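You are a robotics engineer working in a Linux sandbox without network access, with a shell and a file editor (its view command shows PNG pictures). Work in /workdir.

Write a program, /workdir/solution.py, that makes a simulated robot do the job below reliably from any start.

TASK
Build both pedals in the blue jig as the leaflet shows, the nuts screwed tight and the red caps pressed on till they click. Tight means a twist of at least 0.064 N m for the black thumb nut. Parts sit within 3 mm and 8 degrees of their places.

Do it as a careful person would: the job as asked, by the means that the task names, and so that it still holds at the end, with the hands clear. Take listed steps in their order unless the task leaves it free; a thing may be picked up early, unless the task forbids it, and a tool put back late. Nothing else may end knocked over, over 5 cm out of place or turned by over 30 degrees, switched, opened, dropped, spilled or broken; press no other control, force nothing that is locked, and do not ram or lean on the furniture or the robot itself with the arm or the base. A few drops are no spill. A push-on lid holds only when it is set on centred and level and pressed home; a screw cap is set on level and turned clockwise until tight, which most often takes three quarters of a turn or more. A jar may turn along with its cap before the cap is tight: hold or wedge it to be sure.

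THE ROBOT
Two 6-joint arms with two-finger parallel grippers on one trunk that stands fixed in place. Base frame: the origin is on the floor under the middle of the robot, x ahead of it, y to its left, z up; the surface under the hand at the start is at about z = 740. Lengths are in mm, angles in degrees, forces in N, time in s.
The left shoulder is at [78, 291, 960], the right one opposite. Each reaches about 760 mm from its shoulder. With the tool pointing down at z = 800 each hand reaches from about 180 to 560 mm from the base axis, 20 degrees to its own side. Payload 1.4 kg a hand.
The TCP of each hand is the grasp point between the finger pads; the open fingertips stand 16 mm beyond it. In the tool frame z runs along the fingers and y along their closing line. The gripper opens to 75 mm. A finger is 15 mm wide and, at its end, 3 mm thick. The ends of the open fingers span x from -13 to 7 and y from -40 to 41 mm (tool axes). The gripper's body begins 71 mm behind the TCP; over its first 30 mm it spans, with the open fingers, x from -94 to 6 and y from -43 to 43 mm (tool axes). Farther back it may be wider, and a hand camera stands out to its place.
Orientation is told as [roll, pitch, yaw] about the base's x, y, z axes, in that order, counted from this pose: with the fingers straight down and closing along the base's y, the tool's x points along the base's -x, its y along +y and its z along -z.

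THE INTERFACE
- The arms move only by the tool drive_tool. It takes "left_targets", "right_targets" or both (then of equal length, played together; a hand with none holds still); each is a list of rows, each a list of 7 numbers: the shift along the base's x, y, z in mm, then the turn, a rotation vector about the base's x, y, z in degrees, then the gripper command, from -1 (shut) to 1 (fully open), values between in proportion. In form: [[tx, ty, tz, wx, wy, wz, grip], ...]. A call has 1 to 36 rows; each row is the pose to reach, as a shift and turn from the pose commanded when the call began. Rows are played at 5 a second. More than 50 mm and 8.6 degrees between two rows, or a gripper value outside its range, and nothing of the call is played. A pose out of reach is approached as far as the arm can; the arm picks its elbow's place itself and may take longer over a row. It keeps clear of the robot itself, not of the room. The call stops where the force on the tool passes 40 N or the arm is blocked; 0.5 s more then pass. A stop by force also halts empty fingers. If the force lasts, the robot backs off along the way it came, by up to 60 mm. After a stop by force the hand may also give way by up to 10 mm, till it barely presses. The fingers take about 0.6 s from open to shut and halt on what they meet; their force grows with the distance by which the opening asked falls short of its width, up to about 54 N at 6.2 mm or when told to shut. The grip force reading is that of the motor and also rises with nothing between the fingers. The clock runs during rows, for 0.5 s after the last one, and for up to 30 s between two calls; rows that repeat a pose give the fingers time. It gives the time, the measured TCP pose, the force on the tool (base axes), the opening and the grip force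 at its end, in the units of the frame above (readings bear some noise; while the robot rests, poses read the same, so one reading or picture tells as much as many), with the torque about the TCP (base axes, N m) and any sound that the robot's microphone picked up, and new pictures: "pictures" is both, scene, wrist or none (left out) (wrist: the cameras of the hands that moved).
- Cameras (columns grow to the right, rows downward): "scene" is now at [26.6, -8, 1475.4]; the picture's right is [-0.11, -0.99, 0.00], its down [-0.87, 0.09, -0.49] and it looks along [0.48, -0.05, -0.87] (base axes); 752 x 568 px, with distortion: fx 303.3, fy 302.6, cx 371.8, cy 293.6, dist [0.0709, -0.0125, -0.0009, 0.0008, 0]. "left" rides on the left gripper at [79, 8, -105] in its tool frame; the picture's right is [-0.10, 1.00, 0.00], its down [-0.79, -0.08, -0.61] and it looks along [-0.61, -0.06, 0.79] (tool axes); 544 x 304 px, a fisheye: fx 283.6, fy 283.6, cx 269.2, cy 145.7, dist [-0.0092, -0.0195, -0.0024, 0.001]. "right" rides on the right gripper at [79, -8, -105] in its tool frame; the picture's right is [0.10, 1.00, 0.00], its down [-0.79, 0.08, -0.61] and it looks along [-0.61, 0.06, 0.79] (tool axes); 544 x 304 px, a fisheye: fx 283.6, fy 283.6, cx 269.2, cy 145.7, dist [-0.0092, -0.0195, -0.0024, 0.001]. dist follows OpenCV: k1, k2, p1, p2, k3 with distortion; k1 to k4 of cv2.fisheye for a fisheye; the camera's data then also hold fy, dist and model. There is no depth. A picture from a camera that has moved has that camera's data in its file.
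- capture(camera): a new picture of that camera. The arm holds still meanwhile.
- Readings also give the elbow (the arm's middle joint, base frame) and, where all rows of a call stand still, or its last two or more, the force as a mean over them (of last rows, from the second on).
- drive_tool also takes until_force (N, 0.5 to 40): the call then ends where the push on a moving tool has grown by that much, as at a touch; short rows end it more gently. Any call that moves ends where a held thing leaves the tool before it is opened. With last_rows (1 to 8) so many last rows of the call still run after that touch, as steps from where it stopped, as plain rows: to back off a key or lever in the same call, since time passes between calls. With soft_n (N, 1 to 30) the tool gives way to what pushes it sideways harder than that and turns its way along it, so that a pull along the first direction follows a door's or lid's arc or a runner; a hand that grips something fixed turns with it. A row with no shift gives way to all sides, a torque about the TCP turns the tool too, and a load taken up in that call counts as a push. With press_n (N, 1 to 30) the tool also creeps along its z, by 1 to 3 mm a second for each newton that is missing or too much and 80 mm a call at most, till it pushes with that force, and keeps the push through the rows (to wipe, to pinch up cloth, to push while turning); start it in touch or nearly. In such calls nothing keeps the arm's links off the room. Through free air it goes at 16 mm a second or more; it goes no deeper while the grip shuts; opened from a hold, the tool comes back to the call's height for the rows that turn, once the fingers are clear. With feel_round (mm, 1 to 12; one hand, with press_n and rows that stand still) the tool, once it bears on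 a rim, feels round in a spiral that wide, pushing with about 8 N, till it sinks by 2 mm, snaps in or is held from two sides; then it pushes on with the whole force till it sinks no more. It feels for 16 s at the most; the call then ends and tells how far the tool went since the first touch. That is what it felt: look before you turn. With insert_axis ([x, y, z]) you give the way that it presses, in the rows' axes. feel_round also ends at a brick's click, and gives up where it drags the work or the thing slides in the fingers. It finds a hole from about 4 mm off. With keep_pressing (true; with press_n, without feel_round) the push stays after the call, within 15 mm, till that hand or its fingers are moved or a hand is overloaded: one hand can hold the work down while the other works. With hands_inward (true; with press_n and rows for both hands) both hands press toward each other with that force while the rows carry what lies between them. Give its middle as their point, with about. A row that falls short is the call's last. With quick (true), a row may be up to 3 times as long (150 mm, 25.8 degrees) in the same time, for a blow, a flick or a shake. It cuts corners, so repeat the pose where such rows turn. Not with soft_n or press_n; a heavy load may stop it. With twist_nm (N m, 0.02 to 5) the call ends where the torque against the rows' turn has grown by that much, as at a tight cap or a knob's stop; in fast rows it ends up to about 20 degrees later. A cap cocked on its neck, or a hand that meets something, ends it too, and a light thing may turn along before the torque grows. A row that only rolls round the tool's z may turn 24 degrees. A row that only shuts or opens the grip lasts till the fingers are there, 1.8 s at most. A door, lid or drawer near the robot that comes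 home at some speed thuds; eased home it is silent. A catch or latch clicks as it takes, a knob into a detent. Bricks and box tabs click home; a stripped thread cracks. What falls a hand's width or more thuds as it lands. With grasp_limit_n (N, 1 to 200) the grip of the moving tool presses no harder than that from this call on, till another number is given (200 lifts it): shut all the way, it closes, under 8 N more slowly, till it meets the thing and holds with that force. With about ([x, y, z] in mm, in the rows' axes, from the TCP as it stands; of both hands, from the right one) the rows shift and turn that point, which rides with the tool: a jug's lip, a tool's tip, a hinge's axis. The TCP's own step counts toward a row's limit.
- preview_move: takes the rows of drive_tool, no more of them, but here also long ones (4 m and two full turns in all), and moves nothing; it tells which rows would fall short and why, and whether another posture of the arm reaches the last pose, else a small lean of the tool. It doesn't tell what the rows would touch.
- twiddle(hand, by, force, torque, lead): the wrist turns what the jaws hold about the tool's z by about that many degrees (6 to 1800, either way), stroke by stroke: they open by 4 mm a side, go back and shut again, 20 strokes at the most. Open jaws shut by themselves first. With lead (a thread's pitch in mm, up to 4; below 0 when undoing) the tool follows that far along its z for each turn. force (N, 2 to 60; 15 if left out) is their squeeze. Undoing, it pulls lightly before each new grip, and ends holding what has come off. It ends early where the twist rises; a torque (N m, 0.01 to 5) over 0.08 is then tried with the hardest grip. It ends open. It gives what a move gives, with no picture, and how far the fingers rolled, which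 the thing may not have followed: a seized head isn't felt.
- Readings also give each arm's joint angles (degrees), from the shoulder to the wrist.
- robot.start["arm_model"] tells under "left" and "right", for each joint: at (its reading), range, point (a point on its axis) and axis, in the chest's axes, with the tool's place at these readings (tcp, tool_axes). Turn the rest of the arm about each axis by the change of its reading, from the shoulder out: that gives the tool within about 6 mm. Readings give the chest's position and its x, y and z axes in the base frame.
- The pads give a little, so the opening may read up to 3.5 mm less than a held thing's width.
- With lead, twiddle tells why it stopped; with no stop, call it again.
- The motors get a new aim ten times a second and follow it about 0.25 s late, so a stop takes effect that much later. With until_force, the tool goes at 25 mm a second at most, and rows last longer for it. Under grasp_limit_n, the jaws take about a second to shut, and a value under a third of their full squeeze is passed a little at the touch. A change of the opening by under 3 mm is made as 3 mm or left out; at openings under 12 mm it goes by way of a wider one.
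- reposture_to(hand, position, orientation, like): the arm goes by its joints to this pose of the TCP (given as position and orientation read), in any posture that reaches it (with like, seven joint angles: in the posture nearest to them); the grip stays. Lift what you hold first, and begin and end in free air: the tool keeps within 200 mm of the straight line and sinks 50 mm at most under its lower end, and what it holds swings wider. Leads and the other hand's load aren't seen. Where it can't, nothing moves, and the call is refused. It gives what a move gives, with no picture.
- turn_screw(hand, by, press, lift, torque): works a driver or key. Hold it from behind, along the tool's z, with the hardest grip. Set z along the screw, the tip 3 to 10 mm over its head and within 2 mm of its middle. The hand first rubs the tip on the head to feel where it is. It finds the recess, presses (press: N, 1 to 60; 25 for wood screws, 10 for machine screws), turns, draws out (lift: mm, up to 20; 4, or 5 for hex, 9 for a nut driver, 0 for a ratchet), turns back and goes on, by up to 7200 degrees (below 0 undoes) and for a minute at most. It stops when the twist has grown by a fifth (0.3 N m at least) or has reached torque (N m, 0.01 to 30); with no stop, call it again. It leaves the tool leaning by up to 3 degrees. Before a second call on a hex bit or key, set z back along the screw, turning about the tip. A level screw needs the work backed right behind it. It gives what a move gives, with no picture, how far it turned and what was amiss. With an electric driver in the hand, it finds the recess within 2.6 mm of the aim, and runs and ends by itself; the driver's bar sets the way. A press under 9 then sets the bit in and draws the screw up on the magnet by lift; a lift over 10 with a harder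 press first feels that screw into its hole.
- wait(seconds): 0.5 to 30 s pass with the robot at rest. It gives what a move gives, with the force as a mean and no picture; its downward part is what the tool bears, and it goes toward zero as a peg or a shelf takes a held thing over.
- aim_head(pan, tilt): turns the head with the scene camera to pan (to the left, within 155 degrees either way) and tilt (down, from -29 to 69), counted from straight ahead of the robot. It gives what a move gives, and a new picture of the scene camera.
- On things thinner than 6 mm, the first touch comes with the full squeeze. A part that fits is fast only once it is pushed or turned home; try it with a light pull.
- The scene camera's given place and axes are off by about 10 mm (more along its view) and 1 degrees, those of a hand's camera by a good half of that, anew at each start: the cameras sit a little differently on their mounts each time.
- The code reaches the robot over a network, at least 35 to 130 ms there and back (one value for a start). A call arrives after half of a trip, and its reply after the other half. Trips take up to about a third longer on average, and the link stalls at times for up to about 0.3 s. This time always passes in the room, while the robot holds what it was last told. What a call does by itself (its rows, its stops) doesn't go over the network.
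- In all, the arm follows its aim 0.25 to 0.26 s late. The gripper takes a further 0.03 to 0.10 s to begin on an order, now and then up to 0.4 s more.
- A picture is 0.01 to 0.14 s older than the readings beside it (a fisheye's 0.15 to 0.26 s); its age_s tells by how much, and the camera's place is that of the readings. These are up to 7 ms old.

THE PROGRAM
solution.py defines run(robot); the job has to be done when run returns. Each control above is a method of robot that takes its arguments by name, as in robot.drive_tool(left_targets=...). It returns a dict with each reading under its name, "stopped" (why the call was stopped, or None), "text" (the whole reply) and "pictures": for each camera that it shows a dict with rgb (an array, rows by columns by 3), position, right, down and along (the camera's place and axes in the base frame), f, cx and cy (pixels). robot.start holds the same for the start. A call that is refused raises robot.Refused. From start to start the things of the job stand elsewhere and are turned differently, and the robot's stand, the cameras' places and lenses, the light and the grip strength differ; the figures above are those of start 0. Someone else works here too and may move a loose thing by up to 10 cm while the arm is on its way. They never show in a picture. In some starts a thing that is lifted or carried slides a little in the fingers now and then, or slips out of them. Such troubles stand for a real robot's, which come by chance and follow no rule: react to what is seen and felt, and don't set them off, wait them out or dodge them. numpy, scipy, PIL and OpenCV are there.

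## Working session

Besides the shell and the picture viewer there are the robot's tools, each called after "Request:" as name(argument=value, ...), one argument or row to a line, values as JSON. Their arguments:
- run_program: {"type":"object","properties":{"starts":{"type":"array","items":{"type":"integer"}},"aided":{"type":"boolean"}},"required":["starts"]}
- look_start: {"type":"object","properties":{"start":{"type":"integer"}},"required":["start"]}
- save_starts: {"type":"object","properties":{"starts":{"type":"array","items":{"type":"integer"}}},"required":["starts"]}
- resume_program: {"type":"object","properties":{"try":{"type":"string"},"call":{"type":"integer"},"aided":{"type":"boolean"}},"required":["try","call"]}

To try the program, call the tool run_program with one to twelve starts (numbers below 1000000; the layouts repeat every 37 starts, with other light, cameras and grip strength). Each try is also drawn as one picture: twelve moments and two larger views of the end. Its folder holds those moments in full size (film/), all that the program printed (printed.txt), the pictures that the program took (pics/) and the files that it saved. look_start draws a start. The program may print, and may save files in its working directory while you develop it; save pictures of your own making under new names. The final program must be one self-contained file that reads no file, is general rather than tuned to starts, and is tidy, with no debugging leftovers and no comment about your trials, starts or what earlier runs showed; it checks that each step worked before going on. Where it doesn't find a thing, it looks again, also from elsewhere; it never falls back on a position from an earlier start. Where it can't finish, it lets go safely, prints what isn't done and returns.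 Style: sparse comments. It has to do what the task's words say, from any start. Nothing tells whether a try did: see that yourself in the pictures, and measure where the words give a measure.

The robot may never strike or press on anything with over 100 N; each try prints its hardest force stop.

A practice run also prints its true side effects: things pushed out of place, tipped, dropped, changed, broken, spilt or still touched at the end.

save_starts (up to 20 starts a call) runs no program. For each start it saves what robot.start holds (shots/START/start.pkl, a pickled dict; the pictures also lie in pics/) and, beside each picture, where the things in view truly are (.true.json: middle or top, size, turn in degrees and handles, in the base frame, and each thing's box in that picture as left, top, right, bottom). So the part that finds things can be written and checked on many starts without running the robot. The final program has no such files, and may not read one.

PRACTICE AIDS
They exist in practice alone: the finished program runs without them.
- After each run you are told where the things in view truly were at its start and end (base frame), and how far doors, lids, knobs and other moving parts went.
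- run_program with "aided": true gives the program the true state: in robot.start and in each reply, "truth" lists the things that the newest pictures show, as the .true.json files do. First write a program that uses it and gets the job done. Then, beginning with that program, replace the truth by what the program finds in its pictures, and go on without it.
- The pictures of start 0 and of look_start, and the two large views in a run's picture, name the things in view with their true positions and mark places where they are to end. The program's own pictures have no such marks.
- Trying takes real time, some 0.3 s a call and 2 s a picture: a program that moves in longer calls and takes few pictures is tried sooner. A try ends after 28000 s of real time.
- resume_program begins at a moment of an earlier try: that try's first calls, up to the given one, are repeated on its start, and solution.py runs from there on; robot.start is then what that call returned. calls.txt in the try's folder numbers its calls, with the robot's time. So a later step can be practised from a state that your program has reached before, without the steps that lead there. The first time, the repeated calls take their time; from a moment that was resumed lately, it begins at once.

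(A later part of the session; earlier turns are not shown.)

```bash
cd /workdir; cat src/e_plan.py src/b_model.py
```

```text
SYMMETRY = {'spindle': 60, 'body': 180, 'reflector': 180}


class Bulk:
    """Convex blocks that move together."""

    def __init__(self, blocks):
        self.blocks = blocks
        most = max(len(block.planes) for block in blocks)
        self.planes = np.stack([np.resize(block.planes, (most, 4)) for block in blocks], 1).astype(np.float32)
        self.skin = np.vstack([block.skin(15) for block in blocks] + [block.corners for block in blocks])

    def carrying(self, thing, pose):
        corners = [(x, y, z) for x, y, z in itertools.product(*zip(thing.skin.min(0), thing.skin.max(0)))]
        return Bulk(self.blocks + [Block(pose @ corners, OTHER)])


class Room:
    """What a hand must keep clear of."""

    def __init__(self, things):
        self.points = np.vstack([where(thing) @ thing.skin for thing in things])
        self.slabs = [(where(thing), solid) for thing in things for solid in thing.solids if solid.radius > 100]

    def clearance(self, pose, bulk, most=20.0):
        skin = pose @ bulk.skin
        near = self.points[((self.points > skin.min(0) - most) & (self.points < skin.max(0) + most)).all(1)]
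        gaps = [solid.distance(at.local(skin)).min() for at, solid in self.slabs]
        if len(near):
            local = np.vstack([pose.local(near).T, np.ones(len(near))]).astype(np.float32)
            gaps.append((bulk.planes @ local).max(0).min())
        return float(min([most, *gaps]))


class Grip:
    """The tool's pose in a part's frame when it holds the part at a point, `depth` along the fingers."""

    def __init__(self, point, R, width, depth, cost, aside=0.3):
        self.pose = Pose(point - R @ (aside, 0, depth), R)
        self.point, self.width, self.cost = np.array(point, float), width, cost
        self.opening = min(FULL_GAP, width + 2 * SPARE)
        self.shallow = cost >= 3  # taken with the fingertips on the ground


def ring_grip(kind, tilt, below, cost, aside=0.3):
    """A grip whose fingertips end `below` the ring's foot."""
    _, r, _, h, _ = RINGS[kind]
    corner = (6.3 - abs(aside)) * abs(np.sin(np.radians(tilt)))
    depth = 14 - (h / 2 + below - corner) / np.cos(np.radians(tilt))
    return Grip(Z * h / 2, attitude(0, tilt), 2 * r, np.clip(depth, 5, 10 if below > 0 else 14), cost, aside)


def grips_for(kind):
    upright, around = range(-55, 56, 5), range(-140, 141, 5)
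    slanted = [t for t in around if 30 < abs(t) < 95]  # for a long part that lies flat
    if kind in RINGS:
        return [ring_grip(kind, t, 3, 0) for t in upright] + [ring_grip(kind, t, -1.3, 3, np.clip(t / 3, -4, 4)) for t in upright]
    if kind == 'spindle':
        grips = [Grip(Z * z, attitude(a, t), width, 5, cost) for a in range(0, 60, 10) for t in upright
                 for z, width, cost in ((60, 8.9, 0), (98, 6.9, 0.7))]
        return grips + [Grip(Z * z, attitude(a, t), width, 11.5, 4 + abs(z - 55) / 15, -2 * np.sign(t)) for a in range(0, 60, 10)
                        for t in slanted for z, width in ((40, 9.7), (60, 8.9), (82, 7.6))]
    if kind == 'reflector':
        grips = [Grip(Z * 53, attitude(a, t), width, 8, cost) for t in upright for a, width, cost in ((0, 6.6, 0), (90, 13.7, 0.5))]
        return grips + [Grip(Z * 51 - turn(Z, a) @ X * 3.3 * np.sign(t), attitude(a, t), width, depth, 3) for t in slanted
                        for a, width, depth in ((0, 6.6, 8), (90, 13.7, 12 if abs(t) < 70 else 10))]
    if kind == 'cap':
        grips = [Grip(Z * z, attitude(0, t), 26, depth, cost + extra) for t in around
                 for z, cost in ((15, 0), (7, 2), (20, 2)) for depth, extra in ((5, 0), (9, 0.7), (12, 2.5))]
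        return grips + [Grip(Z * 13.5, turn(X, a) @ attitude(0, t), 27, depth, cost) for a in (90, -90) for t in (0, 5, 10)
                        for depth, cost in ((6, 2), (13, 3.5), (18, 6))]
    grips = [Grip(Z * 71, attitude(a, t), 25.8, depth, cost) for a in range(0, 180, 15) for t in around
             for depth, cost in ((7, 0), (10, 0.7), (12.5, 3))]
    grips += [Grip(Z * z, attitude(a, t), 20.2, depth, 0.3 + abs(a) / 20 + cost) for z in (24, 30, 36, 41, 46) for a in (-30, -15, 0, 15, 30)
              for t in around if abs(t) > 35 for depth, cost in ((8, 0), (11.5, 2))]
    for y in (-36.6, 36.6):
        grips += [Grip((0, y, 56), attitude(90, t), 19.3, 6, 1.5) for t in around]
        grips += [Grip((0, y, z), attitude(0, t), 13, 6, 2.5) for z in (24, 29, 41, 46) for t in around if abs(t) > 35]
        grips += [Grip((0, y, 34.9), turn(X, a) @ attitude(0, t), 61.8, 7, 2) for a in (90, -90) for t in range(0, 360, 10)]
    return grips


@functools.lru_cache(None)
def grips_of(kind):
    own = Room([Thing(kind, SHAPES[kind])])
    fingers = functools.lru_cache(None)(lambda gap: Bulk(finger_blocks(gap, 1)))
    return [grip for grip in grips_for(kind) if own.clearance(grip.pose, fingers(grip.opening)) > 1.5]


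class Stop:
    """A place where a part is taken or left: it moves upright over `rise`, and is let go at one of the heights in `drops`.
    The last carry may only begin at a stop that is ready. A stop without a rise is the hand that holds the part."""

    def __init__(self, pose, rise, drops=(0.0,), cost=0.0, ready=True, room=None, drop_cost=0.04):
        self.pose, self.rise, self.drops, self.cost, self.ready, self.room = pose, rise, drops, cost, ready, room
        self.drop_cost = drop_cost


class Leg:
    """One carry: which hand, which grip, the part's pose at both ends, and the open hand's way in and out."""

    def __init__(self, router, start, end, cost):
        _, self.hand, self.grip, self.source = router.parts(*start)
        self.stop, _, _, self.target = router.parts(*end)
        self.approach, (self.drop, self.retreat) = router.checked[start][1], router.checked[end]
        self.cost = cost


def awkwardness(R):
    """A hand sees best, and sags least, when it points down with a slight tilt."""
    tilt = np.degrees(np.arctan2(-R[:, 2, 0], -R[:, 2, 2])) - 12
    return (tilt / np.where(tilt > 0, 24, 40)) ** 2 + 12 * R[:, 2, 1] ** 2


class Router:
    """Finds the cheapest carries that take a part to a goal, setting it down on the way where one grip cannot do."""

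    def __init__(self, hands, grips, part, room, start, goals, spots=()):
        self.hands, self.grips, self.room, self.stops = hands, grips, room, [start, *goals, *spots]
        self.own, self.goals = Room([Thing(part.kind, SHAPES[part.kind])]), 1 + len(goals)
        self.turns = [Pose(R=turn(Z, a)) for a in range(0, 360, SYMMETRY.get(part.kind, 15))]
        if part.kind in RINGS or part.kind == 'reflector':
            self.turns += [spun @ Pose(Z * part.skin[:, 2].max(), turn(X, 180)) for spun in self.turns]
        held = [[spun @ grip.pose for spun in self.turns] for grip in grips]
        p, R = np.array([[h.p for h in row] for row in held]), np.array([[h.R for h in row] for row in held])
        self.cost = np.full((len(self.stops), len(hands)) + p.shape[:2], np.inf, np.float32)
        for n, stop in enumerate(self.stops):
            if stop.rise is None:
                self.cost[n] = 0
                continue
            at, axes = stop.pose @ p, stop.pose.R @ R
            usable = (axes[..., 2, 2] < -0.55) & (np.abs(axes[..., 2, 1]) < 0.6)
            at, axes = at[usable], axes[usable]
            for h, hand in enumerate(hands):
                low, high = (hand.reach(at + Z * z, axes)[1] for z in (stop.drops[0], stop.rise + 12))
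                self.cost[n, h][usable] = awkwardness(axes) + (low + high) / 2 + stop.cost
        for (h, hand), (g, grip) in itertools.product(enumerate(hands), enumerate(grips)):
            self.cost[0, h, g] += 2 * sum(used is hand and alike(grip, other) for used, other in part.tried)
        self.cost += np.array([grip.cost for grip in grips], np.float32)[:, None] / 2
        self.cost = self.cost.reshape(len(self.stops), -1, len(self.turns))
        self.useful = np.flatnonzero(np.isfinite(self.cost).any(2).sum(0) > 1)
        self.cost = self.cost[:, self.useful]
        self.best, self.checked = self.cost.min(2), {}

    def parts(self, n, k, s):
        h, g = divmod(self.useful[k], len(self.grips))
        return self.stops[n], self.hands[h], self.grips[g], self.stops[n].pose @ self.turns[s]

    def way_out(self, hand, pose, grip):
        """The shift that takes the open hand clear of the part itself: upward if it can, else back along the fingers."""
        tool = pose @ grip.pose
        for way in (Z, -tool.axis):
            for length in range(8, 130, 8):
                gap = self.own.clearance(grip.pose.shifted(way @ pose.R * length), hand.shape(grip.opening))
                if gap < 1 or not hand.reaches(tool.shifted(way * length)):
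                    break
                if gap > 7 and length >= 24:
                    return way * length

    def check(self, n, k, s):
        stop, hand, grip, pose = self.parts(n, k, s)
        if stop.rise is None:
            self.checked[n, k, s] = 0, None
            return
        room, bulk, tool = stop.room or self.room, hand.shape(grip.opening), pose @ grip.pose
        penalty, way = np.inf, None
        for drop in stop.drops:
            gap = room.clearance(tool.shifted(Z * drop), bulk)
            if drop == stop.drops[-1] or min(gap, room.clearance(tool.shifted(Z * drop), hand.shape(grip.width))) > 2:
                way = self.way_out(hand, pose.shifted(Z * drop), grip) if gap > -0.5 else None
                break
        if way is not None:
            shifts = [Z * z for z in np.arange(drop + 8, stop.rise + 30, 16)] + [Z * drop + way * t for t in (0.5, 1)]
            above = min(room.clearance(tool.shifted(shift), bulk) for shift in shifts)
            if above > 0.5:
                penalty = 1.5 * (1 - min(gap, 5) / 5) ** 2 + 6 * max(0, 1 - gap) + stop.drop_cost * (drop - stop.drops[0])
                penalty += 2 * (1 - min(above, 10) / 10) ** 2 + 12 * max(0, 2 - above)
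        self.checked[n, k, s] = drop, way
        self.cost[n, k, s] += penalty
        self.best[n, k] = self.cost[n, k].min()

    def cheapest(self, most_legs):
        """The cost and the chain of (stop, grip) pairs, as far as the checks made so far allow."""
        unready = np.array([0 if stop.ready else np.inf for stop in self.stops], np.float32)
        fetched = np.where(np.arange(len(self.stops)) == 0, 0, np.inf).astype(np.float32)  # to get the part to each stop
        finish, layers, best = self.best[1:self.goals].min(0), [], (np.inf, [])
        for count in range(most_legs):
            at = np.flatnonzero(np.isfinite(fetched))
            if not len(at):
                break
            holding = fetched[at, None] + self.best[at]
            total = holding + unready[at, None] + finish
            m, k = np.unravel_index(total.argmin(), total.shape)
            if total[m, k] < best[0]:
                chain = [(at[m], k), (1 + self.best[1:self.goals, k].argmin(), k)]
                for before, held in reversed(layers):
                    n = chain[0][0]
                    g = (held.min(0) + self.best[n]).argmin()
                    chain = [(before[held[:, g].argmin()], g), (n, g)] + chain
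                best = float(total[m, k]), chain
            if count < most_legs - 1:
                layers.append((at, holding))
                fetched = (holding.min(0) + self.best).min(1) + 3
                fetched[:self.goals] = np.inf
        return best

    def legs(self, most_legs=1):
        for _ in range(4000 if len(self.useful) else 0):
            cost, chain = self.cheapest(most_legs)
            chain = [(n, k, int(self.cost[n, k].argmin())) for n, k in chain]
            unchecked = {key for key in chain if key not in self.checked}
            if not unchecked:
                return [Leg(self, start, end, cost) for start, end in zip(chain[::2], chain[1::2])]
            for key in unchecked:
                self.check(*key)
        return []


def alike(a, b):
    difference = a.pose.minus(b.pose)
    return np.linalg.norm(a.point - b.point) < 5 and np.degrees(np.linalg.norm(difference[3:])) < 18


def crossing(hand, a, b, bulge, room, bulk, margin):
    """The poses between two, by the joints and with a bulge; None unless they keep the margin from the room."""
    qa, qb = (hand.reach(pose.p[None], pose.R[None])[0][0] for pose in (a, b))
    count = int(max(np.linalg.norm(a.p - b.p) / 12, np.degrees(np.abs(qa - qb).max()) / 4, np.abs(bulge).max() / 1.2)) + 1
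    base, floors, path = hand.frame.inv(), [room.clearance(pose, bulk) - 0.5 for pose in (a, b)], {}
    for k in sorted(range(1, count), key=lambda k: -(k & -k)):
        t = k / count
        pose = path[k] = base @ hand.arm.forward(qa + t * (qb - qa) + np.radians(bulge) * np.sin(np.pi * t))[0]
        needed = min(margin, *(floor + 0.2 * np.linalg.norm(pose.p - end.p) for floor, end in zip(floors, (a, b))))
        if room.clearance(pose, bulk) < needed or bulge.any() and 0.15 < t < 0.85 and not hand.reaches(pose):
            return None
    return [path[k] for k in range(2, count - 1, 2)]


def free_path(hand, goal, room, bulk):
    """Poses that lead to the goal clear of the room: up, across by the joints, and down."""
    ends = []
    for pose in (hand.pose, goal):
        least, lifts = min(room.clearance(pose, bulk), 3) - 0.5, [pose]
        for z in range(15, 181, 15):
            lifted = pose.shifted(Z * z)
            if not hand.reaches(lifted) or room.clearance(lifted, bulk) < least:
                break
            lifts.append(lifted)
        ends.append(lifts)
    steps = [{min(k, len(lifts) - 1) for k in (0, 2, 4, 7, 10, 12)} for lifts in ends]
    plain = np.array([(0, out - up, -out, 0, 0, 0) for up in (0, 15, 30, 50) for out in (0, 12)], float)
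    wild = np.random.default_rng(0).normal(0, 20, (40, 6))
    for margin, bulges in ((14, plain), (7, plain), (7, wild)):
        for i, j, bulge in sorted(itertools.product(*steps, bulges), key=lambda way: 15 * (way[0] + way[1]) + 4 * np.abs(way[2]).sum()):
            a, b = ends[0][i], ends[1][j]
            path = crossing(hand, a, b, bulge, room, bulk, margin)
            if path is not None:
                return [a] * (2 if i else 0) + path + [b] * (2 if j else 0) + [goal]
    raise Trouble('no free way for the %s hand' % hand.side)


# Shapes, in mm. The board's frame starts on its top, in the middle of the row of rings; x points to the jig.
(OTHER, WOOD, MAT, BLUE, SOCKET, WHITE, STAND, GREEN, BRASS, STEEL, MIRROR, ALLOY, DARK, RED, AMBER, BLACK, ROSE,
 PINK, MAROON, DUSK, FINGER) = range(21)
COLOURS = np.array([  # lit from above, and on an upright face
    [(120, 120, 120), (120, 120, 120)],
    [(195, 165, 118), (95, 78, 48)],
    [(102, 120, 95), (70, 84, 64)],
    [(58, 95, 118), (50, 64, 66)],
    [(12, 25, 33), (12, 25, 33)],
    [(225, 218, 195), (135, 126, 110)],
    [(140, 108, 68), (58, 39, 19)],
    [(36, 105, 52), (22, 62, 32)],
    [(190, 145, 45), (125, 82, 17)],
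    [(160, 151, 140), (112, 96, 72)],
    [(95, 92, 86), (72, 66, 56)],
    [(150, 145, 132), (108, 98, 80)],
    [(35, 32, 28), (35, 32, 28)],
    [(190, 44, 36), (155, 33, 26)],
    [(255, 175, 90), (180, 95, 28)],
    [(72, 67, 58), (26, 21, 15)],
    [(78, 18, 16), (78, 18, 16)],
    [(185, 125, 112), (150, 70, 62)],
    [(55, 10, 8), (55, 10, 8)],
    [(90, 50, 50), (60, 13, 9)],
    [(45, 42, 38), (38, 34, 29)]], float)

TABLE_HEIGHT = 740.0
THICKNESS = 12.0
BOARD_X, BOARD_Y = (-41.7, 216.5), (-314.0, 314.0)
AREA = np.array([(-115, -410), (390, 410)])  # where parts may lie
JIG_X, JIG_TOP, SOCKET_Y = 149.8, 20.0, 64.0
STAND_TOP = 10.0
RINGS = {  # place in the row, radius, bore, height, radius of its stand
    'large bearing': (45, 10.6, 6.0, 7.0, 9.0),
    'bush': (100, 6.5, 3.7, 8.0, 5.6),
    'seal': (155, 11.5, 6.1, 4.0, 9.5),
    'small bearing': (210, 8.5, 3.65, 6.0, 7.0),
    'nut': (265, 8.1, 3.55, 11.0, 6.5)}
CHANNEL_Y = 36.9
CAP = [(0, 25, MAROON), (10.8, 25, MAROON), (10.8, 0), (13, 0), (13, 22), (10, 27), (0, 27)]
POST = [(10.75, JIG_TOP), (16.9, JIG_TOP), (16.9, 42), (13.3, 42), (10.75, 37)]


def pillar(radius, top, at):
    return Turned([(0, 0), (radius, 0), (radius, top), (0, top)], STAND, at)


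def board_solids():
    outline = [(JIG_X + a * (31.7 - u), b * (124.7 - v)) for a in (1, -1) for b in (1, -1) for u, v in ((0, 3), (3, 0))]
    solids = [box(BOARD_X, BOARD_Y, (-THICKNESS, 0), WOOD), box((-90, 370), (-365, 365), (-22, -11.2), MAT, False),
              prism(outline, (0, JIG_TOP), BLUE)]
    for s in (1, -1):
        solids.append(prism(hexagon(17.4, JIG_X, s * SOCKET_Y), (JIG_TOP - 0.3, JIG_TOP + 0.02), SOCKET))
        solids += [Block([(JIG_X + a * x, s * SOCKET_Y + b * y, z) for x, z in POST for y in (32, 42)], WHITE)
                   for a in (1, -1) for b in (1, -1)]
        solids += [pillar(ring[4], STAND_TOP, (0, s * ring[0])) for ring in RINGS.values()]
        solids += [box((76.5, 99.5), (s * y - 8, s * y + 8), (0, 18.2), STAND) for y in (165, 220)]
        solids.append(pillar(13.9, 12.9, (102.9, s * 280)))
        solids.append(Turned([(0, 0), (12.8, 0), (12.8, 4), (9.7, 4), (9.7, 9.2), (0, 9.2)], STAND, (179.7, s * 214.8)))
    return solids


def bench_solids():
    """The bench, and the room beside and behind the mat that the hands stay out of."""
    spans = [((-115, 700), (-620, 620), (-60, -THICKNESS)), ((345, 700), (-620, 620), (-60, 45)), ((420, 700), (-620, 620), (-60, 400))]
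    for s in (1, -1):
        spans += [((-115, 700), (s * 425, s * 620), (-60, 25)), ((-300, 700), (s * 575, s * 800), (-60, 600))]
    return [box(*span, OTHER, False) for span in spans]


def ring_solids(kind, stuff, face=None, rim=1.3):
    _, r, bore, h, _ = RINGS[kind]
    foot, top = ([(bore + 1.3, 0, face), (r - rim, 0)], [(r - rim, h, face), (bore + 1.3, h)]) if face else ([], [])
    return [Turned([(bore, 0), *foot, (r, 0), (r, h), *top, (bore, h, DARK if face else stuff), (bore, 0)], stuff)]


def body_solids():
    solids = [Turned([(10.8, 0), (12.9, 0), (12.9, 9.1), (10.1, 11.7), (10.1, 62.1), (12.9, 64.3), (12.9, 76), (10.4, 76),
                      (10.4, 80), (8.65, 80, DARK), (8.65, 74, DARK), (6.6, 74, DARK), (6.6, 7), (10.8, 7), (10.8, 0)], ALLOY)]
    for s in (1, -1):
        solids += [box((-6.55, 6.55), (s * 10, s * 30.1), z, ALLOY) for z in ((6.8, 12.5), (57.1, 63.1))]
        solids.append(box((-9.65, 9.65), (s * 30.1, s * 33.1), (4, 65.8), ALLOY))
        for a in (1, -1):
            solids.append(box((a * 7.3, a * 9.65), (s * 33.1, s * 40.7), (4, 65.8), ALLOY))
            solids.append(box((a * 5.1, a * 9.65), (s * 40.7, s * 43.15), (4, 65.8), ALLOY))
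    return solids + [box((-7.3, 7.3), (s * 33.1, s * 40.7), (14, 65.7), DARK, False) for s in (1, -1)]


SHAPES = {
    'spindle': [prism(hexagon(17.1), (11.3, 20), MIRROR),
                Turned([(0, 0), (6.5, 0), (6.5, 11.3), (0, 11.3)], MIRROR),
                Turned([(0, 20), (5.85, 20), (5.85, 32), (5, 34), (3.5, 94), (3.5, 111), (3, 111), (3, 120), (0, 120)], MIRROR)],
    'seal': ring_solids('seal', GREEN),
    'large bearing': ring_solids('large bearing', STEEL, DARK),
    'body': body_solids(),
    'small bearing': ring_solids('small bearing', STEEL, ROSE, 0.9),
    'bush': ring_solids('bush', BRASS),
    'nut': ring_solids('nut', BLACK),
    'cap': [Turned(CAP, RED)],
    'reflector': [box((-6.85, 6.85), (-3.3, 3.3), (0, 59.7), AMBER)]}
SHADED = {'cap': [Turned(CAP, DUSK)]}  # as it looks between the fingers
LIT = {**SHAPES, 'small bearing': ring_solids('small bearing', STEEL, PINK, 0.9)}  # as they look in the open
PATTERNED = ('small bearing',)  # its face shows rings too fine to count as edges
STRAYS = ('body', 'cap')  # these have no fixed place

HOMES = ([(kind, (0, s * ring[0], STAND_TOP)) for kind, ring in RINGS.items() for s in (1, -1)]
         + [('reflector', (88, s * y, 0)) for y in (165, 220) for s in (1, -1)]
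         + [('spindle', (102.9, s * 280, 2)) for s in (1, -1)])


def finger_blocks(gap, slack=0.0):
    tip = [(6.3, 0, 14), (6.3, 2.8, 14), (-5.7, -0.15, 14), (-5.7, 2.5, 14)]
    middle = [(6.4, 0, -13.2), (6.4, 7.55, -13.2), (-29.4, 0.6, -13.2), (-29.4, 2.5 + 4 * slack, -13.2)]
    root = [(6.6, 0, -45.2), (6.6, 20.7, -45.2), (-58.9, 2.9, -45.2), (-58.9, 4.5 + 14 * slack, -45.2)]
    blocks = []
    for s in (1, -1):
        blocks += [Block((np.array(corners) + Y * gap / 2) * (1, s, 1), FINGER) for corners in (tip + middle, middle + root)]
        blocks.append(box((-90, 6.6 + slack), (s * gap / 2, s * (gap / 2 + 24 + slack)), (-61 - 9 * slack, -45.2), FINGER, False))
    return blocks


def finger_solids(gap):
    return finger_blocks(gap) + [box((-94, 6.5), (gap / 2 - 36, gap / 2 + 23), (-69, -57), FINGER, False),
                                 box((-94, 4), (-43, 43), (-101, -70), FINGER, False)]


def hand_solids(gap, lens):
    """The room that a hand takes, in its tool frame."""
    camera = [lens @ (x, y, z) for x in (-13, 13) for y in (-13, 13) for z in (-23, 2)]
    bar = [np.add(end, (0, y, z)) for end in ((0, 0, -110), lens @ (0, 0, -12)) for y in (-6, 6) for z in (-6, 6)]
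    return finger_blocks(gap, 1) + [box((-95, 7), (-44, 44), (-101, -69), FINGER), box((-90, 0), (-45, 45), (-270, -101), FINGER),
                                    Block(camera, FINGER), Block(bar, FINGER)]
```

```bash
cd /workdir; cat src/c_vision.py; cat dev/x_swing.py | head -80
```

```text
class Thing:
    """A rigid set of solids. With a hand, its pose is told in that hand's tool frame, else in the board's."""

    def __init__(self, kind, solids, pose=None, cov=None):
        self.kind, self.solids = kind, solids
        self.pose = pose or Pose()
        self.rest, self.cov = self.pose, cov
        self.hand = None
        self.trusted, self.shade = True, 1.0
        self.found, self.shown, self.imprint = 0.0, 0, None
        self.skin = np.vstack([solid.skin(3 if solid.radius < 100 else 12) for solid in solids])

    def put(self, pose, cov, hand=None):
        """Pictures may then move the thing from this pose as far as `cov` allows."""
        self.pose = self.rest = pose
        self.cov, self.hand = cov, hand


class Part(Thing):
    """A part of a pedal. While it is not trusted, its pose only tells where it was last."""

    def __init__(self, kind, place=None):
        super().__init__(kind, SHAPES[kind], None if place is None else Pose(place), spread((0.3, 0.3, 0.2), 0.6))
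        self.trusted = self.traced = place is not None
        self.rise = 16 if kind in RINGS else 24  # lifted by this much, it is free
        self.seat, self.misses, self.pushes, self.tried, self.shunned = None, 0, 0, [], []
        self.waiting = self.stuck = self.snapped = self.done = False


class View:
    """A picture with its lens. The camera sits at `mount` on a carrier (tool or head) that stands at `pose`."""

    def __init__(self, picture, pose, mount=None, cov=None, hand=None):
        self.rgb = picture['rgb']
        self.f = np.array([picture['f'], picture.get('fy', picture['f'])])
        self.c = np.array([picture['cx'], picture['cy']])
        self.dist = np.array(picture.get('dist', np.zeros(5)), float)
        self.fisheye = picture.get('model') == 'fisheye'
        self.pose, self.mount, self.cov, self.hand = pose, mount or Pose(), cov, hand
        self.image = self.rgb.astype(np.float32)
        self.light = (self.image / 255) ** GAMMA
        self.size = np.array(self.rgb.shape[1::-1])
        self.cast = np.zeros(3)
        self.riders = []
        self.slopes = {}

    @property
    def camera(self):
        return self.pose @ self.mount

    def pixels(self, q):
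        d = self.dist
        if self.fisheye:
            r = np.hypot(q[..., 0], q[..., 1]) + 1e-9
            t = np.arctan2(r, q[..., 2])
            s = np.minimum(t * t, 2.0)
            t = t * (1 + s * (d[0] + s * (d[1] + s * (d[2] + s * d[3]))))
            return q[..., :2] * (t / r)[..., None] * self.f + self.c
        m = q[..., :2] / np.maximum(q[..., 2:], 1e-3)
        return self.bend(m) * self.f + self.c

    def bend(self, m):
        k1, k2, p1, p2, k3 = self.dist
        x, y = m[..., 0], m[..., 1]
        s = np.minimum(x * x + y * y, 3.0)
        k = 1 + s * (k1 + s * (k2 + s * k3))
        return np.stack([x * k + 2 * p1 * x * y + p2 * (s + 2 * x * x),
                         y * k + 2 * p2 * x * y + p1 * (s + 2 * y * y)], -1)

    def project(self, points):
        return self.pixels(self.camera.local(np.asarray(points, float)))

    def rays(self, uv):
        m, d = (np.asarray(uv, float) - self.c) / self.f, self.dist
        if self.fisheye:
            t = seen = np.hypot(m[..., 0], m[..., 1]) + 1e-12
            for _ in range(8):
                s = np.minimum(t * t, 2.0)
                t = seen / (1 + s * (d[0] + s * (d[1] + s * (d[2] + s * d[3]))))
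            q = np.concatenate([m * (np.sin(t) / seen)[..., None], np.cos(t)[..., None]], -1)
        else:
            flat = m
            for _ in range(8):
                flat = flat + m - self.bend(flat)
            q = unit(np.concatenate([flat, np.ones_like(flat[..., :1])], -1))
        return q @ self.camera.R.T

    def at_height(self, uv, z):
        eye, rays = self.camera.p, self.rays(uv)
        return eye + rays * ((z - eye[2]) / np.minimum(rays[..., 2], -1e-3))[..., None]

    def inside(self, uv, margin=3):
        ok = ((uv > margin) & (uv < self.size - 1 - margin)).all(-1)
        return ok & (np.linalg.norm((uv - self.c) / self.f, axis=-1) < (0.97 if self.fisheye else 1.6))

    def place(self, thing):
        return self.pose @ thing.pose if thing.hand is not None and thing.hand is self.hand else where(thing)

    def gradients(self, blur):
        if blur not in self.slopes:
            soft = cv2.GaussianBlur(tint(self.image).astype(np.float32), (0, 0), blur)
            self.slopes[blur] = np.concatenate(np.gradient(soft, axis=(1, 0)), -1) * 2.5 * np.hypot(blur, 1)
        return self.slopes[blur]


def where(thing):
    return thing.pose if thing.hand is None else thing.hand.pose @ thing.pose


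GAMMA = 2.2
OPPONENT = np.array([[0.3, 0.45, 0.25], [1.3, -1.3, 0], [0.65, 0.65, -1.3]])


def tint(rgb):
    """Brightness and two hues, on a log scale."""
    return np.log(rgb + 12.0) @ OPPONENT.T


def sample(image, uv):
    uv = np.asarray(uv, np.float32)
    flat = uv.reshape(-1, 2)
    x, y = np.clip(flat, 0, np.array(image.shape[1::-1]) - 1.001).T
    i, j = y.astype(int), x.astype(int)
    a, b = (x - j)[:, None], (y - i)[:, None]
    image = image.reshape(image.shape[0], image.shape[1], -1)
    out = (image[i, j] * (1 - a) + image[i, j + 1] * a) * (1 - b) + (image[i + 1, j] * (1 - a) + image[i + 1, j + 1] * a) * b
    return out.reshape(uv.shape[:-1] + image.shape[2:])


def trace(view, things, rays):
    """Depth, expected colour, stuff and owner of what each ray meets first."""
    eye = view.camera.p
    depth, up = np.full(len(rays), np.inf), np.zeros(len(rays))
    stuff, owner = np.zeros(len(rays), int), np.full(len(rays), -1)
    for n, thing in enumerate(things):
        pose = view.place(thing)
        e = pose.local(eye)
        for solid in thing.solids:
            to = pose.R @ (solid.centre - e)
            far = to @ to - solid.radius ** 2
            i = np.flatnonzero(rays @ to > np.sqrt(far)) if far > 0 else np.arange(len(rays))
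            if len(i):
                t, normal, s = solid.cast(e, rays[i] @ pose.R)
                hit = t < depth[i]
                i = i[hit]
                depth[i], up[i], stuff[i], owner[i] = t[hit], normal[hit] @ pose.R[2], s[hit], n
    light, shade = np.clip(up, 0, 1)[:, None], np.array([thing.shade for thing in things] + [1.0])[owner, None]
    return depth, (COLOURS[stuff, 0] * light + COLOURS[stuff, 1] * (1 - light)) * shade, stuff, owner


class Edges:
    """The edges that a view should show: where, which way, and the colours expected on their two sides."""

    FIELDS = 'owner solid index step local points uv normal first second sure'.split()

    def __init__(self, view, things, only=None, spacing=4.0, faint=0.2):
        camera, parts = view.camera, []
        for n, thing in enumerate(things):
            if not thing.trusted if only is None else thing not in only:
                continue
            pose = view.place(thing)
            eye = pose.local(camera.p)
            ahead = camera.axis @ pose.R
            for k, solid in enumerate(thing.solids):
                to = solid.centre - eye
                if solid.seen and to @ ahead > 0.35 * np.linalg.norm(to) - 1.4 * solid.radius:
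                    reach = max(np.linalg.norm(to), 0.9 * solid.radius)
                    step = 1.5 ** np.round(np.log(spacing * reach / view.f[0]) / np.log(1.5))
                    step *= 2 if solid.radius > 100 else 1
                    local, tangents, ok = solid.outline(eye, step)
                    i = np.flatnonzero(ok)
                    parts.append((0 * i + n, 0 * i + k, i, 0 * i + step, local[i], pose @ local[i], tangents[i] @ pose.R.T))
        parts = parts or [(np.zeros(0, int),) * 4 + (np.zeros((0, 3)),) * 3]
        self.owner, self.solid, self.index, self.step, self.local, self.points, tangents = map(np.concatenate, zip(*parts))
        self.uv = view.project(self.points)
        along = view.project(self.points + 0.1 * tangents) - self.uv
        self.normal = unit(along)[:, ::-1] * (1, -1)
        reach = np.linalg.norm(self.points - camera.p, axis=1)
        self.keep(view.inside(self.uv) & (np.linalg.norm(along, axis=1) * reach > 0.015 * view.f[0]))
        reach = np.linalg.norm(self.points - camera.p, axis=1)
        offsets = np.array([-1.6, -0.25, 0.25, 1.6])[:, None, None]
        rays = view.rays(self.uv + offsets * self.normal).reshape(-1, 3)
        depth, colour, stuff, owner = (a.reshape((4, -1) + a.shape[1:]) for a in trace(view, things, rays))
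        colour = tint(colour)
        self.first, self.second = colour[0], colour[3]
        self.sure = ~np.isin(stuff[[0, 3]].T, (OTHER, MIRROR))
        slack = 1.0 + reach / view.f[0]
        visible = (depth[1:3].max(0) > reach - slack) & (depth[1:3].min(0) > reach - 4 * slack)
        visible &= (owner[1] == self.owner) | (owner[2] == self.owner)
        contrast = np.linalg.norm(colour[2] - colour[1], axis=1)
        clean = np.linalg.norm(colour[0] - colour[1], axis=1) + np.linalg.norm(colour[3] - colour[2], axis=1) < 0.6 * contrast
        self.keep(visible & clean & ((contrast > faint) | ~self.sure.all(1)) & self.sure.any(1))

    def keep(self, mask):
        for name in self.FIELDS:
            if hasattr(self, name):
                setattr(self, name, getattr(self, name)[mask])

    def find(self, view, reach):
        """Looks across each edge; gives how far off it shows (px) and how well it matches (0 to 1)."""
        s = np.arange(-reach - 2.5, reach + 2.6, 0.5)
        line = self.uv[:, None] + s[:, None] * self.normal[:, None]
        aside = self.normal[:, None, ::-1] * (0.9, -0.9)
        rgb = (sample(view.image, line) + sample(view.image, line + aside) + sample(view.image, line - aside)) / 3
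        colour = tint(rgb) - view.cast
        before, after = colour[:, :-8], colour[:, 8:]
        light = sum(sample(view.light, line + k * aside) for k in (-1, 0, 1)) / 3
        jump = after - before
        size = np.linalg.norm(jump, axis=2)
        expected = np.where(self.sure[:, 1:, None], self.second[:, None], after) - np.where(self.sure[:, :1, None], self.first[:, None], before)
        score = np.maximum(0, (unit(jump) * unit(expected)).sum(2)) ** 2 * size / (size + 0.3 * np.linalg.norm(expected, axis=2) + 0.06)
        for seen, wanted, sure in ((before, self.first, self.sure[:, :1]), (after, self.second, self.sure[:, 1:])):
            miss = (((seen - wanted[:, None]) / (0.9, 0.4, 0.4)) ** 2).sum(2) / (1 + 0.25 * (expected ** 2).sum(2))
            score = score * np.where(sure, 1 / (1 + 0.5 * miss), 0.8)
        way = (light[:, 8:] - light[:, :-8]) / (light[:, 8:] + light[:, :-8] + 0.004)
        whole = ((light[:, 8:] - light[:, :-8]) * way).sum(2)
        rise = light[:, 3:] - light[:, :-3]
        rise = (rise[:, 1:] + rise[:, :-1]) / 2
        left, middle, right = ((rise[:, k:k + size.shape[1]] * way).sum(2) for k in (1, 2, 3))
        peak = (middle >= left) & (middle > right) & (middle > 0.25 * whole)
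        s = s[4:-4]
        best = (score * peak * np.exp(-0.5 * (s / (0.9 * reach)) ** 2)).argmax(1)
        i = np.arange(len(best)), best
        fine = 0.25 * (left[i] - right[i]) / np.minimum(left[i] - 2 * middle[i] + right[i], -1e-6)
        return s[best] + np.clip(fine, -0.25, 0.25), (score * peak)[i]


class Pattern:
    """The pixels inside a thing's outline, set against how it should look. Each counts like a faint point of an edge."""

    def __init__(self, view, things, thing, blur):
        outline = view.project(view.place(thing) @ thing.skin)
        corner = np.floor(outline.min(0)) - 1
        size = np.clip(np.ceil(outline.max(0)) + 2 - corner, 4, 70).astype(int)
        uv = corner + np.stack(np.meshgrid(*map(np.arange, size)), -1)
        fine = uv + 0.25 * np.array([(1, 1), (1, -1), (-1, 1), (-1, -1)])[:, None, None]
        depth, colour, _, owner = trace(view, things, view.rays(fine.reshape(-1, 2)))
        own = owner == things.index(thing)
        layers = np.c_[own, np.where(own, depth, 0), own[:, None] * colour ** GAMMA].reshape(4, *size[::-1], 5).mean(0)
        layers = cv2.GaussianBlur(layers, (0, 0), 0.8)
        inner, layers = (layers[..., 0] > 0.85) & view.inside(uv), layers / (layers[..., :1] + 1e-6)
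        pair = np.concatenate([tint(layers[..., 2:] ** (1 / GAMMA))[..., :2], tint(sample(view.image, uv))[..., :2]], -1)
        if blur:
            cover = cv2.GaussianBlur(1.0 * inner, (0, 0), blur) + 1e-6
            pair = cv2.GaussianBlur(pair * inner[..., None], (0, 0), blur) / cover[..., None]
        slope = np.stack(np.gradient(pair[..., 0], axis=(1, 0)), -1)[inner]
        wanted, seen = np.split(pair[inner] - pair[inner].sum(0) / max(inner.sum(), 1), 2, axis=1)
        self.uv, self.normal, self.owner = uv[inner], unit(slope), np.full(len(slope), things.index(thing))
        self.points = view.camera.p + view.rays(self.uv) * layers[inner, 1:2]
        alike = (unit(wanted.T) * unit(seen.T)).sum(1) * min(1, len(seen) / 150)
        self.likeness = float(alike @ (0.25, 0.75))
        self.both = alike #DEV
        gain = np.clip(np.linalg.norm(seen[:, 0]) / (np.linalg.norm(wanted[:, 0]) + 1e-6), 0.5, 2)
        slope = np.linalg.norm(slope, axis=1) + 1e-6
        self.miss, self.weight = (wanted - seen / gain)[:, 0] / slope, 2 * slope ** 2 * max(alike[0], 0)


def image_motion(view, edges, things, free):
    """How each edge point moves in the picture (2 x n) for small motions of the free views and things."""
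    camera = view.camera
    q = camera.local(edges.points)
    slope = np.stack([view.pixels(q + 0.01 * d) - edges.uv for d in np.eye(3)], -1) * 100 @ camera.R.T
    J = np.zeros((len(q), 2, 6 * len(free)))
    riding = np.array([t.hand is not None and t.hand is view.hand for t in things])[edges.owner]
    for k, item in enumerate(free):
        if item is view:
            i, sign, origin, axes = ~riding, -1, view.pose.p, np.eye(3)
        elif item in things:
            i, sign, origin = edges.owner == things.index(item), 1, view.place(item).p
            axes = view.place(item).R @ item.pose.R.T
        else:
            continue
        arm = (edges.points[i] - origin)[:, None]
        J[i, :, 6 * k:6 * k + 6] = sign * np.concatenate([slope[i] @ axes, np.cross(arm, slope[i]) @ axes], -1)
    return J


def search(view, things, item, only=None, bright=False, count=700):
    """Coarse placing of a view or a thing within its uncertainty, by trying many poses on a blurred picture."""
    edges = Edges(view, things, only, spacing=6, faint=0.35)
    if len(edges.uv) < 12:
        return
    rng = np.random.default_rng(1)
    edges.keep(rng.permutation(len(edges.uv))[:350])
    J = image_motion(view, edges, things, [item])
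    known = edges.sure.all(1) | bright
    jump = edges.second - edges.first
    wanted = (edges.normal[:, :, None] * (unit(jump) / np.clip(0.6 * np.linalg.norm(jump, axis=1), 0.3, 0.8)[:, None])[:, None])
    wanted = (wanted.reshape(-1, 6) * known[:, None]).astype(np.float32)
    information = np.linalg.inv(item.cov)
    mean, cov = np.zeros(6), item.cov
    size = np.sqrt(np.einsum('nia,ab,nib->n', J, cov, J).mean())
    for blur in [b for b in (8, 8, 5, 5, 3, 3, 2, 1.5) if b < max(size, 2.1)]:
        tries = mean + rng.standard_normal((count, 6)) @ np.linalg.cholesky(cov).T
        uv = np.clip(edges.uv + (tries @ J.reshape(-1, 6).T).reshape(count, -1, 2) + 0.5, 0, view.size - 1).astype(int)
        match = np.einsum('tnc,nc->tn', view.gradients(blur)[uv[..., 1], uv[..., 0]], wanted)
        score = np.clip(match, -0.3, 1).sum(1) / max(known.sum(), 20) - 0.002 * np.einsum('ta,ab,tb->t', tries, information, tries)
        elite = tries[np.argsort(-score)[:count // 20]]
        mean, cov = elite.mean(0), 1.3 * np.cov(elite.T) + 0.03 * cov
    item.pose = item.pose.moved(mean)


def fit(views, things, free, only=None, reaches=(6, 3, 2), start=None, noise=0.55):
    """Moves the free views and things till their edges lie on the pictures'. Gives each thing's share of edges found."""
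    start = start or [item.pose for item in free]
    prior = np.zeros((6 * len(free),) * 2)
    for k, item in enumerate(free):
        prior[6 * k:6 * k + 6, 6 * k:6 * k + 6] = np.linalg.inv(item.cov)
    for reach in reaches:
        rows, misses, weights, owners = [], [], [], []
        for view in views:
            scene = things + view.riders
            edges = Edges(view, scene, only)
            miss, weight = edges.find(view, reach)
            rows.append(np.einsum('ni,nia->na', edges.normal, image_motion(view, edges, scene, free)))
            misses.append(miss)
            weights.append(np.clip((weight - 0.08) / 0.35, 0, 1))
            owners += [scene[n] for n in edges.owner]
            view.edges, view.miss, view.weight = edges, miss, weights[-1]
        count, likeness = len(owners), {}
        for view, thing in itertools.product(views, [item for item in free if item in things and item.kind in PATTERNED]):
            scene = things + view.riders
            pattern = Pattern(view, scene, thing, max(reach - 3, 0) / 2.5)
            rows.append(np.einsum('ni,nia->na', pattern.normal, image_motion(view, pattern, scene, free)))
            misses.append(pattern.miss)
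            weights.append(pattern.weight)
            likeness.setdefault(thing, []).append(pattern.likeness)
            thing.both = pattern.both #DEV
        J, miss, weight = np.vstack(rows), np.concatenate(misses), np.concatenate(weights)
        offset = np.concatenate([item.pose.minus(first) for item, first in zip(free, start)] + [np.zeros(0)])
        x = np.zeros(len(offset))
        for scale in np.geomspace(reach, max(0.6, reach / 4), 6):
            w = weight / (1 + ((miss - J @ x) / scale) ** 2) ** 2 / noise ** 2
            information = prior + (J.T * w) @ J
            x = np.linalg.solve(information, J.T @ (w * miss) - prior @ offset)
        for k, item in enumerate(free):
            item.pose = item.pose.moved(x[6 * k:6 * k + 6])
    cov = np.linalg.inv(information)
    for k, item in enumerate(free):
        item.fitted = cov[6 * k:6 * k + 6, 6 * k:6 * k + 6]
    found = (np.minimum(1, 2 * weight) * (np.abs(miss - J @ x) < 1.0))[:count]
    tally = {}
    for thing, f in zip(owners, found):
        tally.setdefault(thing, []).append(f)
    for thing in things + [r for view in views for r in view.riders]:
        thing.shown = len(tally.get(thing, ()))
        share = float(np.mean(tally.get(thing, 0.0)))
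        thing.found = share + (1 - share) * max(0, max(likeness.get(thing, [0])) - 0.25)
        thing.dbg = share, max(likeness.get(thing, [0])) #DEV
    return float(found.mean()) if len(found) else 0.0


class Imprint:
    """The colours that a view shows on a thing's surface."""

    def __init__(self, view, things, thing):
        outline = np.clip(view.project(view.place(thing) @ thing.skin), 0, view.size)
        uv = np.stack(np.meshgrid(*np.linspace(outline.min(0), outline.max(0), 40).T), -1).reshape(-1, 2)
        rays = view.rays(uv)
        depth, _, _, owner = trace(view, things + view.riders, rays)
        own = (owner == things.index(thing)) & view.inside(uv)
        self.points = view.place(thing).local(view.camera.p + rays[own] * depth[own, None])
        self.colours = tint(sample(view.image, uv[own]))

    def change(self, view, thing):
        """How much they differ in a later view, if the thing is where it is thought to be."""
        uv = view.project(view.place(thing) @ self.points)
        miss = (tint(sample(view.image, uv)) - self.colours)[view.inside(uv)]
        return float(np.minimum(np.linalg.norm(miss - np.median(miss, 0), axis=1), 1).mean()) if len(miss) else 1.0


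def balance(view, things):
    """Finds the picture's colour cast from the wood of the board."""
    uv = np.stack(np.meshgrid(*(np.arange(8, n, 14.0) for n in view.size)), -1).reshape(-1, 2)
    _, colour, stuff, _ = trace(view, things + view.riders, view.rays(uv))
    wood = (stuff == WOOD) & view.inside(uv)
    if wood.sum() > 25:
        view.cast = np.median(tint(sample(view.image, uv[wood])) - tint(colour[wood]), 0)
    return wood.sum() > 25

def run(robot):
    import time
    robot = Counted(robot)
    cell = Cell(robot)
    survey(cell)
    for part in cell.parts:
        if not part.trusted: part.put(Pose((0, 2000, 0)), part.cov); part.trusted = True
    hand = cell.hands[1]
    grip = ring_grip('nut', 40, 3, 0)
    def circle(headings, up=0): return [Pose((JIG_X, -64, 123 + up), turn(Z, h)) @ grip.pose for h in headings]
    H = np.arange(84, -37, -8)
    def series(tag):
        views = []
        for k in range(4):
            views.append(hand.view())
            time.sleep(0.15)
        cov = views[0].cov + spread(8, 1.5)
        for view in views:
            expected = view.pose; view.cov = cov
            search(view, cell.scene() + view.riders, view, only=cell.scene()); balance(view, cell.scene())
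            q = fit([view], cell.scene(), [view], reaches=(6, 3, 2, 2), start=[expected])
            say(tag, '%.2f' % q, f6(view.pose.minus(expected)))
        say('   ', st(hand), f1(np.degrees(hand.q)))
    cell.travel(hand, circle(H[:1], 24)[0], 25)
    series('travel')
    cell.look(hand)
    hand.drive(circle(H[:1]), pace=7); series('down'); cell.look(hand)
    hand.drive(circle(H[1:])); series('out')
    hand.drive(circle(H[::-1])); series('back')
    hand.drive(circle(H[1:]))
    hand.drive(circle(H[::-1]), dwell=4); series('back dwell4')
    hand.drive(circle(H[1:]))
    hand.drive(circle(list(H[::-1][:-2]) + [73, 77, 80, 82.5, 83.5, 84])); series('back eased')
    hand.drive(circle(H[1:]))
    hand.drive(circle(H[::-1]), dwell=0)
    for k in range(3):
        r = robot.wait(seconds=0.5); say('wait', f1(r['right_joint angles']), f1(r['right_contact_force']))
    series('waited')
    hand.drive(circle(H[:1], 60), pace=30); series('up fast')
    hand.drive(circle(H[:1], 0), pace=30); series('down fast')
```

```bash
cd /workdir; sed -n 1,200p dev/hooks.py | head -120; grep -n "def moved" -A6 src/a_geometry.py; grep -n "def minus" -A4 src/a_geometry.py; cat lg.sh
```

```text
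import pickle, time as _time
LOG=[]; _T0=_time.time()
def f1(v): return '['+' '.join('%.1f'%a for a in np.ravel(v))+']'
def f6(e): return f1(e[:3])+f1(np.degrees(e[3:]))
def say(*a):
    with open('log.txt','a') as f: print(*a,file=f)
def note(tag,hand,view,expected,found,free,poses):
    n=len(LOG); cell=hand.cell
    rec=dict(n=n,side=hand.side,png=cv2.imencode('.png',view.rgb)[1],lens=(view.f,view.c,view.dist,view.fisheye),pose=(view.pose.p,view.pose.R),expected=(expected.p,expected.R),mount=(view.mount.p,view.mount.R),cov=view.cov,gap=hand.gap,
        read=(hand.read.p,hand.read.R),q=hand.q,slack=hand.slack,base=(cell.base.p,cell.base.R),found=found,call=cell.robot.n,
        parts=[(t.kind,t.pose.p,t.pose.R,t.hand is not None,t.trusted,t in free,t.cov,poses[free.index(t)].p if t in free else None,poses[free.index(t)].R if t in free else None) for t in cell.parts if t.trusted],
        stats=[(t.kind,t.done,t.shown,t.found) for t in cell.parts if t.trusted])
    LOG.append(n); pickle.dump(rec,open('look_%03d.pkl'%n,'wb'))
    say('  #%d c%d %s %d %.2f e%s'%(n,cell.robot.n,hand.side[0],len(view.miss),found,f6(view.pose.minus(expected))),*['| %s %d %.2f d%s'%(t.kind,t.shown,t.found,f6(t.pose.minus(p))) for t,p in zip(free,poses)])
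class Counted:
    def __init__(s,robot,n=0,start=None): s._r=robot; s.time=0; s.n=n; s.start=start or robot.start; s.Refused=robot.Refused; s.spent={}
    def __getattr__(s,name):
        f=getattr(s._r,name)
        def call(**k):
            t0=_time.time(); s.n+=1; s.last=f(**k); s.time=s.last.get('time',s.time); s.spent[name]=s.spent.get(name,0)+_time.time()-t0
            with open('replies.pkl','ab') as o: pickle.dump((s.n,name,k,{a:b for a,b in s.last.items() if a not in('pictures',)}),o)
            for l in s.last.get('text','').split('\n'):
                if any(w in l for w in('heard','out of reach','leant','left the')): say('  TEXT c%d'%s.n,l[:200])
            return s.last
        return call
import io as _io, sys as _sys
class _P(pickle.Pickler):
    def persistent_id(s,o):
        if isinstance(o,Counted): return ('robot',)
        if isinstance(o,type) and o.__name__=='Refused': return ('refused',)
        if isinstance(o,type) and globals().get(o.__name__) is o: return ('class',o.__name__)
        if isinstance(o,list):
            for k,v in SHAPES.items():
                if o is v: return ('shape',k)
    def reducer_override(s,o):
        if isinstance(o,(Block,Turned)): o.outlines={}
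        if isinstance(o,Hand): o.shapes={}
        return NotImplemented
def stamp(c): return '(c%d t%.0f r%.0f)'%(c.robot.n,c.robot.time,_time.time()-_T0)
def checkpoint(c,extra=None):
    n=c.robot.n
    with open('state_%03d.pkl'%n,'wb') as f: _P(f).dump((n,len(LOG),c,extra))
    say('== checkpoint',stamp(c),{k:round(v) for k,v in c.robot.spent.items()})
def resume(robot):
    import base64,zlib
    r=Counted(robot)
    class U(pickle.Unpickler):
        def persistent_load(s,p): return r if p[0]=='robot' else robot.Refused if p[0]=='refused' else globals()[p[1]] if p[0]=='class' else SHAPES[p[1]]
    r.n,k,c,extra=U(_io.BytesIO(zlib.decompress(base64.b64decode(STATE)))).load()
    LOG.extend(range(k)); r.last=robot.start
    c.board=Thing('board',board_solids())
    return c
def hd(R): return '(%d,%d)'%(round(np.degrees(np.arctan2(-R[0,1],R[1,1]))),round(np.degrees(np.arctan2(-R[2,0],-R[2,2]))))
def show(l): return '%s%s%s g%s d%.0f to%s'%(l.hand.side[0],hd((l.source@l.grip.pose).R),hd((l.target@l.grip.pose).R),f1(l.grip.point[1:]),l.drop,f1(l.target.p[:2]))
def st(hand,r=None): return 'gap %.1f F%s lag%s'%(hand.gap,f1(hand.force),f1(hand.lag))
87:    def moved(self, x):
88-        return Pose(self.p + x[:3], rot(x[3:]) @ self.R)
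89-
90-    def shifted(self, d):
91-        return Pose(self.p + d, self.R)
92-
93-    def turned(self, R, about):
96:    def minus(self, other):
97-        return np.r_[self.p - other.p, rotvec(self.R @ other.R.T)]
98-
99-    @property
100-    def axis(self):
#!/bin/bash
# lg.sh run_start [from-call to-call] : compact log
f=/workdir/runs/$1/log.txt
if [ -z "$2" ]; then grep -v -E '^  #|^    miss |checkpoint|^pick|^  shut|^later|^  STOP|  raised|  hunt|missing\?' $f | sed -E 's/ gap [0-9.]+ F/ F/; s/ to\[[-0-9. ]*\]//; s/ r[0-9]+\)/)/' | cut -c1-150
else awk -v a=$2 -v b=$3 '{ if (match($0,/[ (]c[0-9]+ /)) c=substr($0,RSTART+2,RLENGTH-3)+0; if (c>=a && c<=b) print }' $f | cut -c1-185; fi
```

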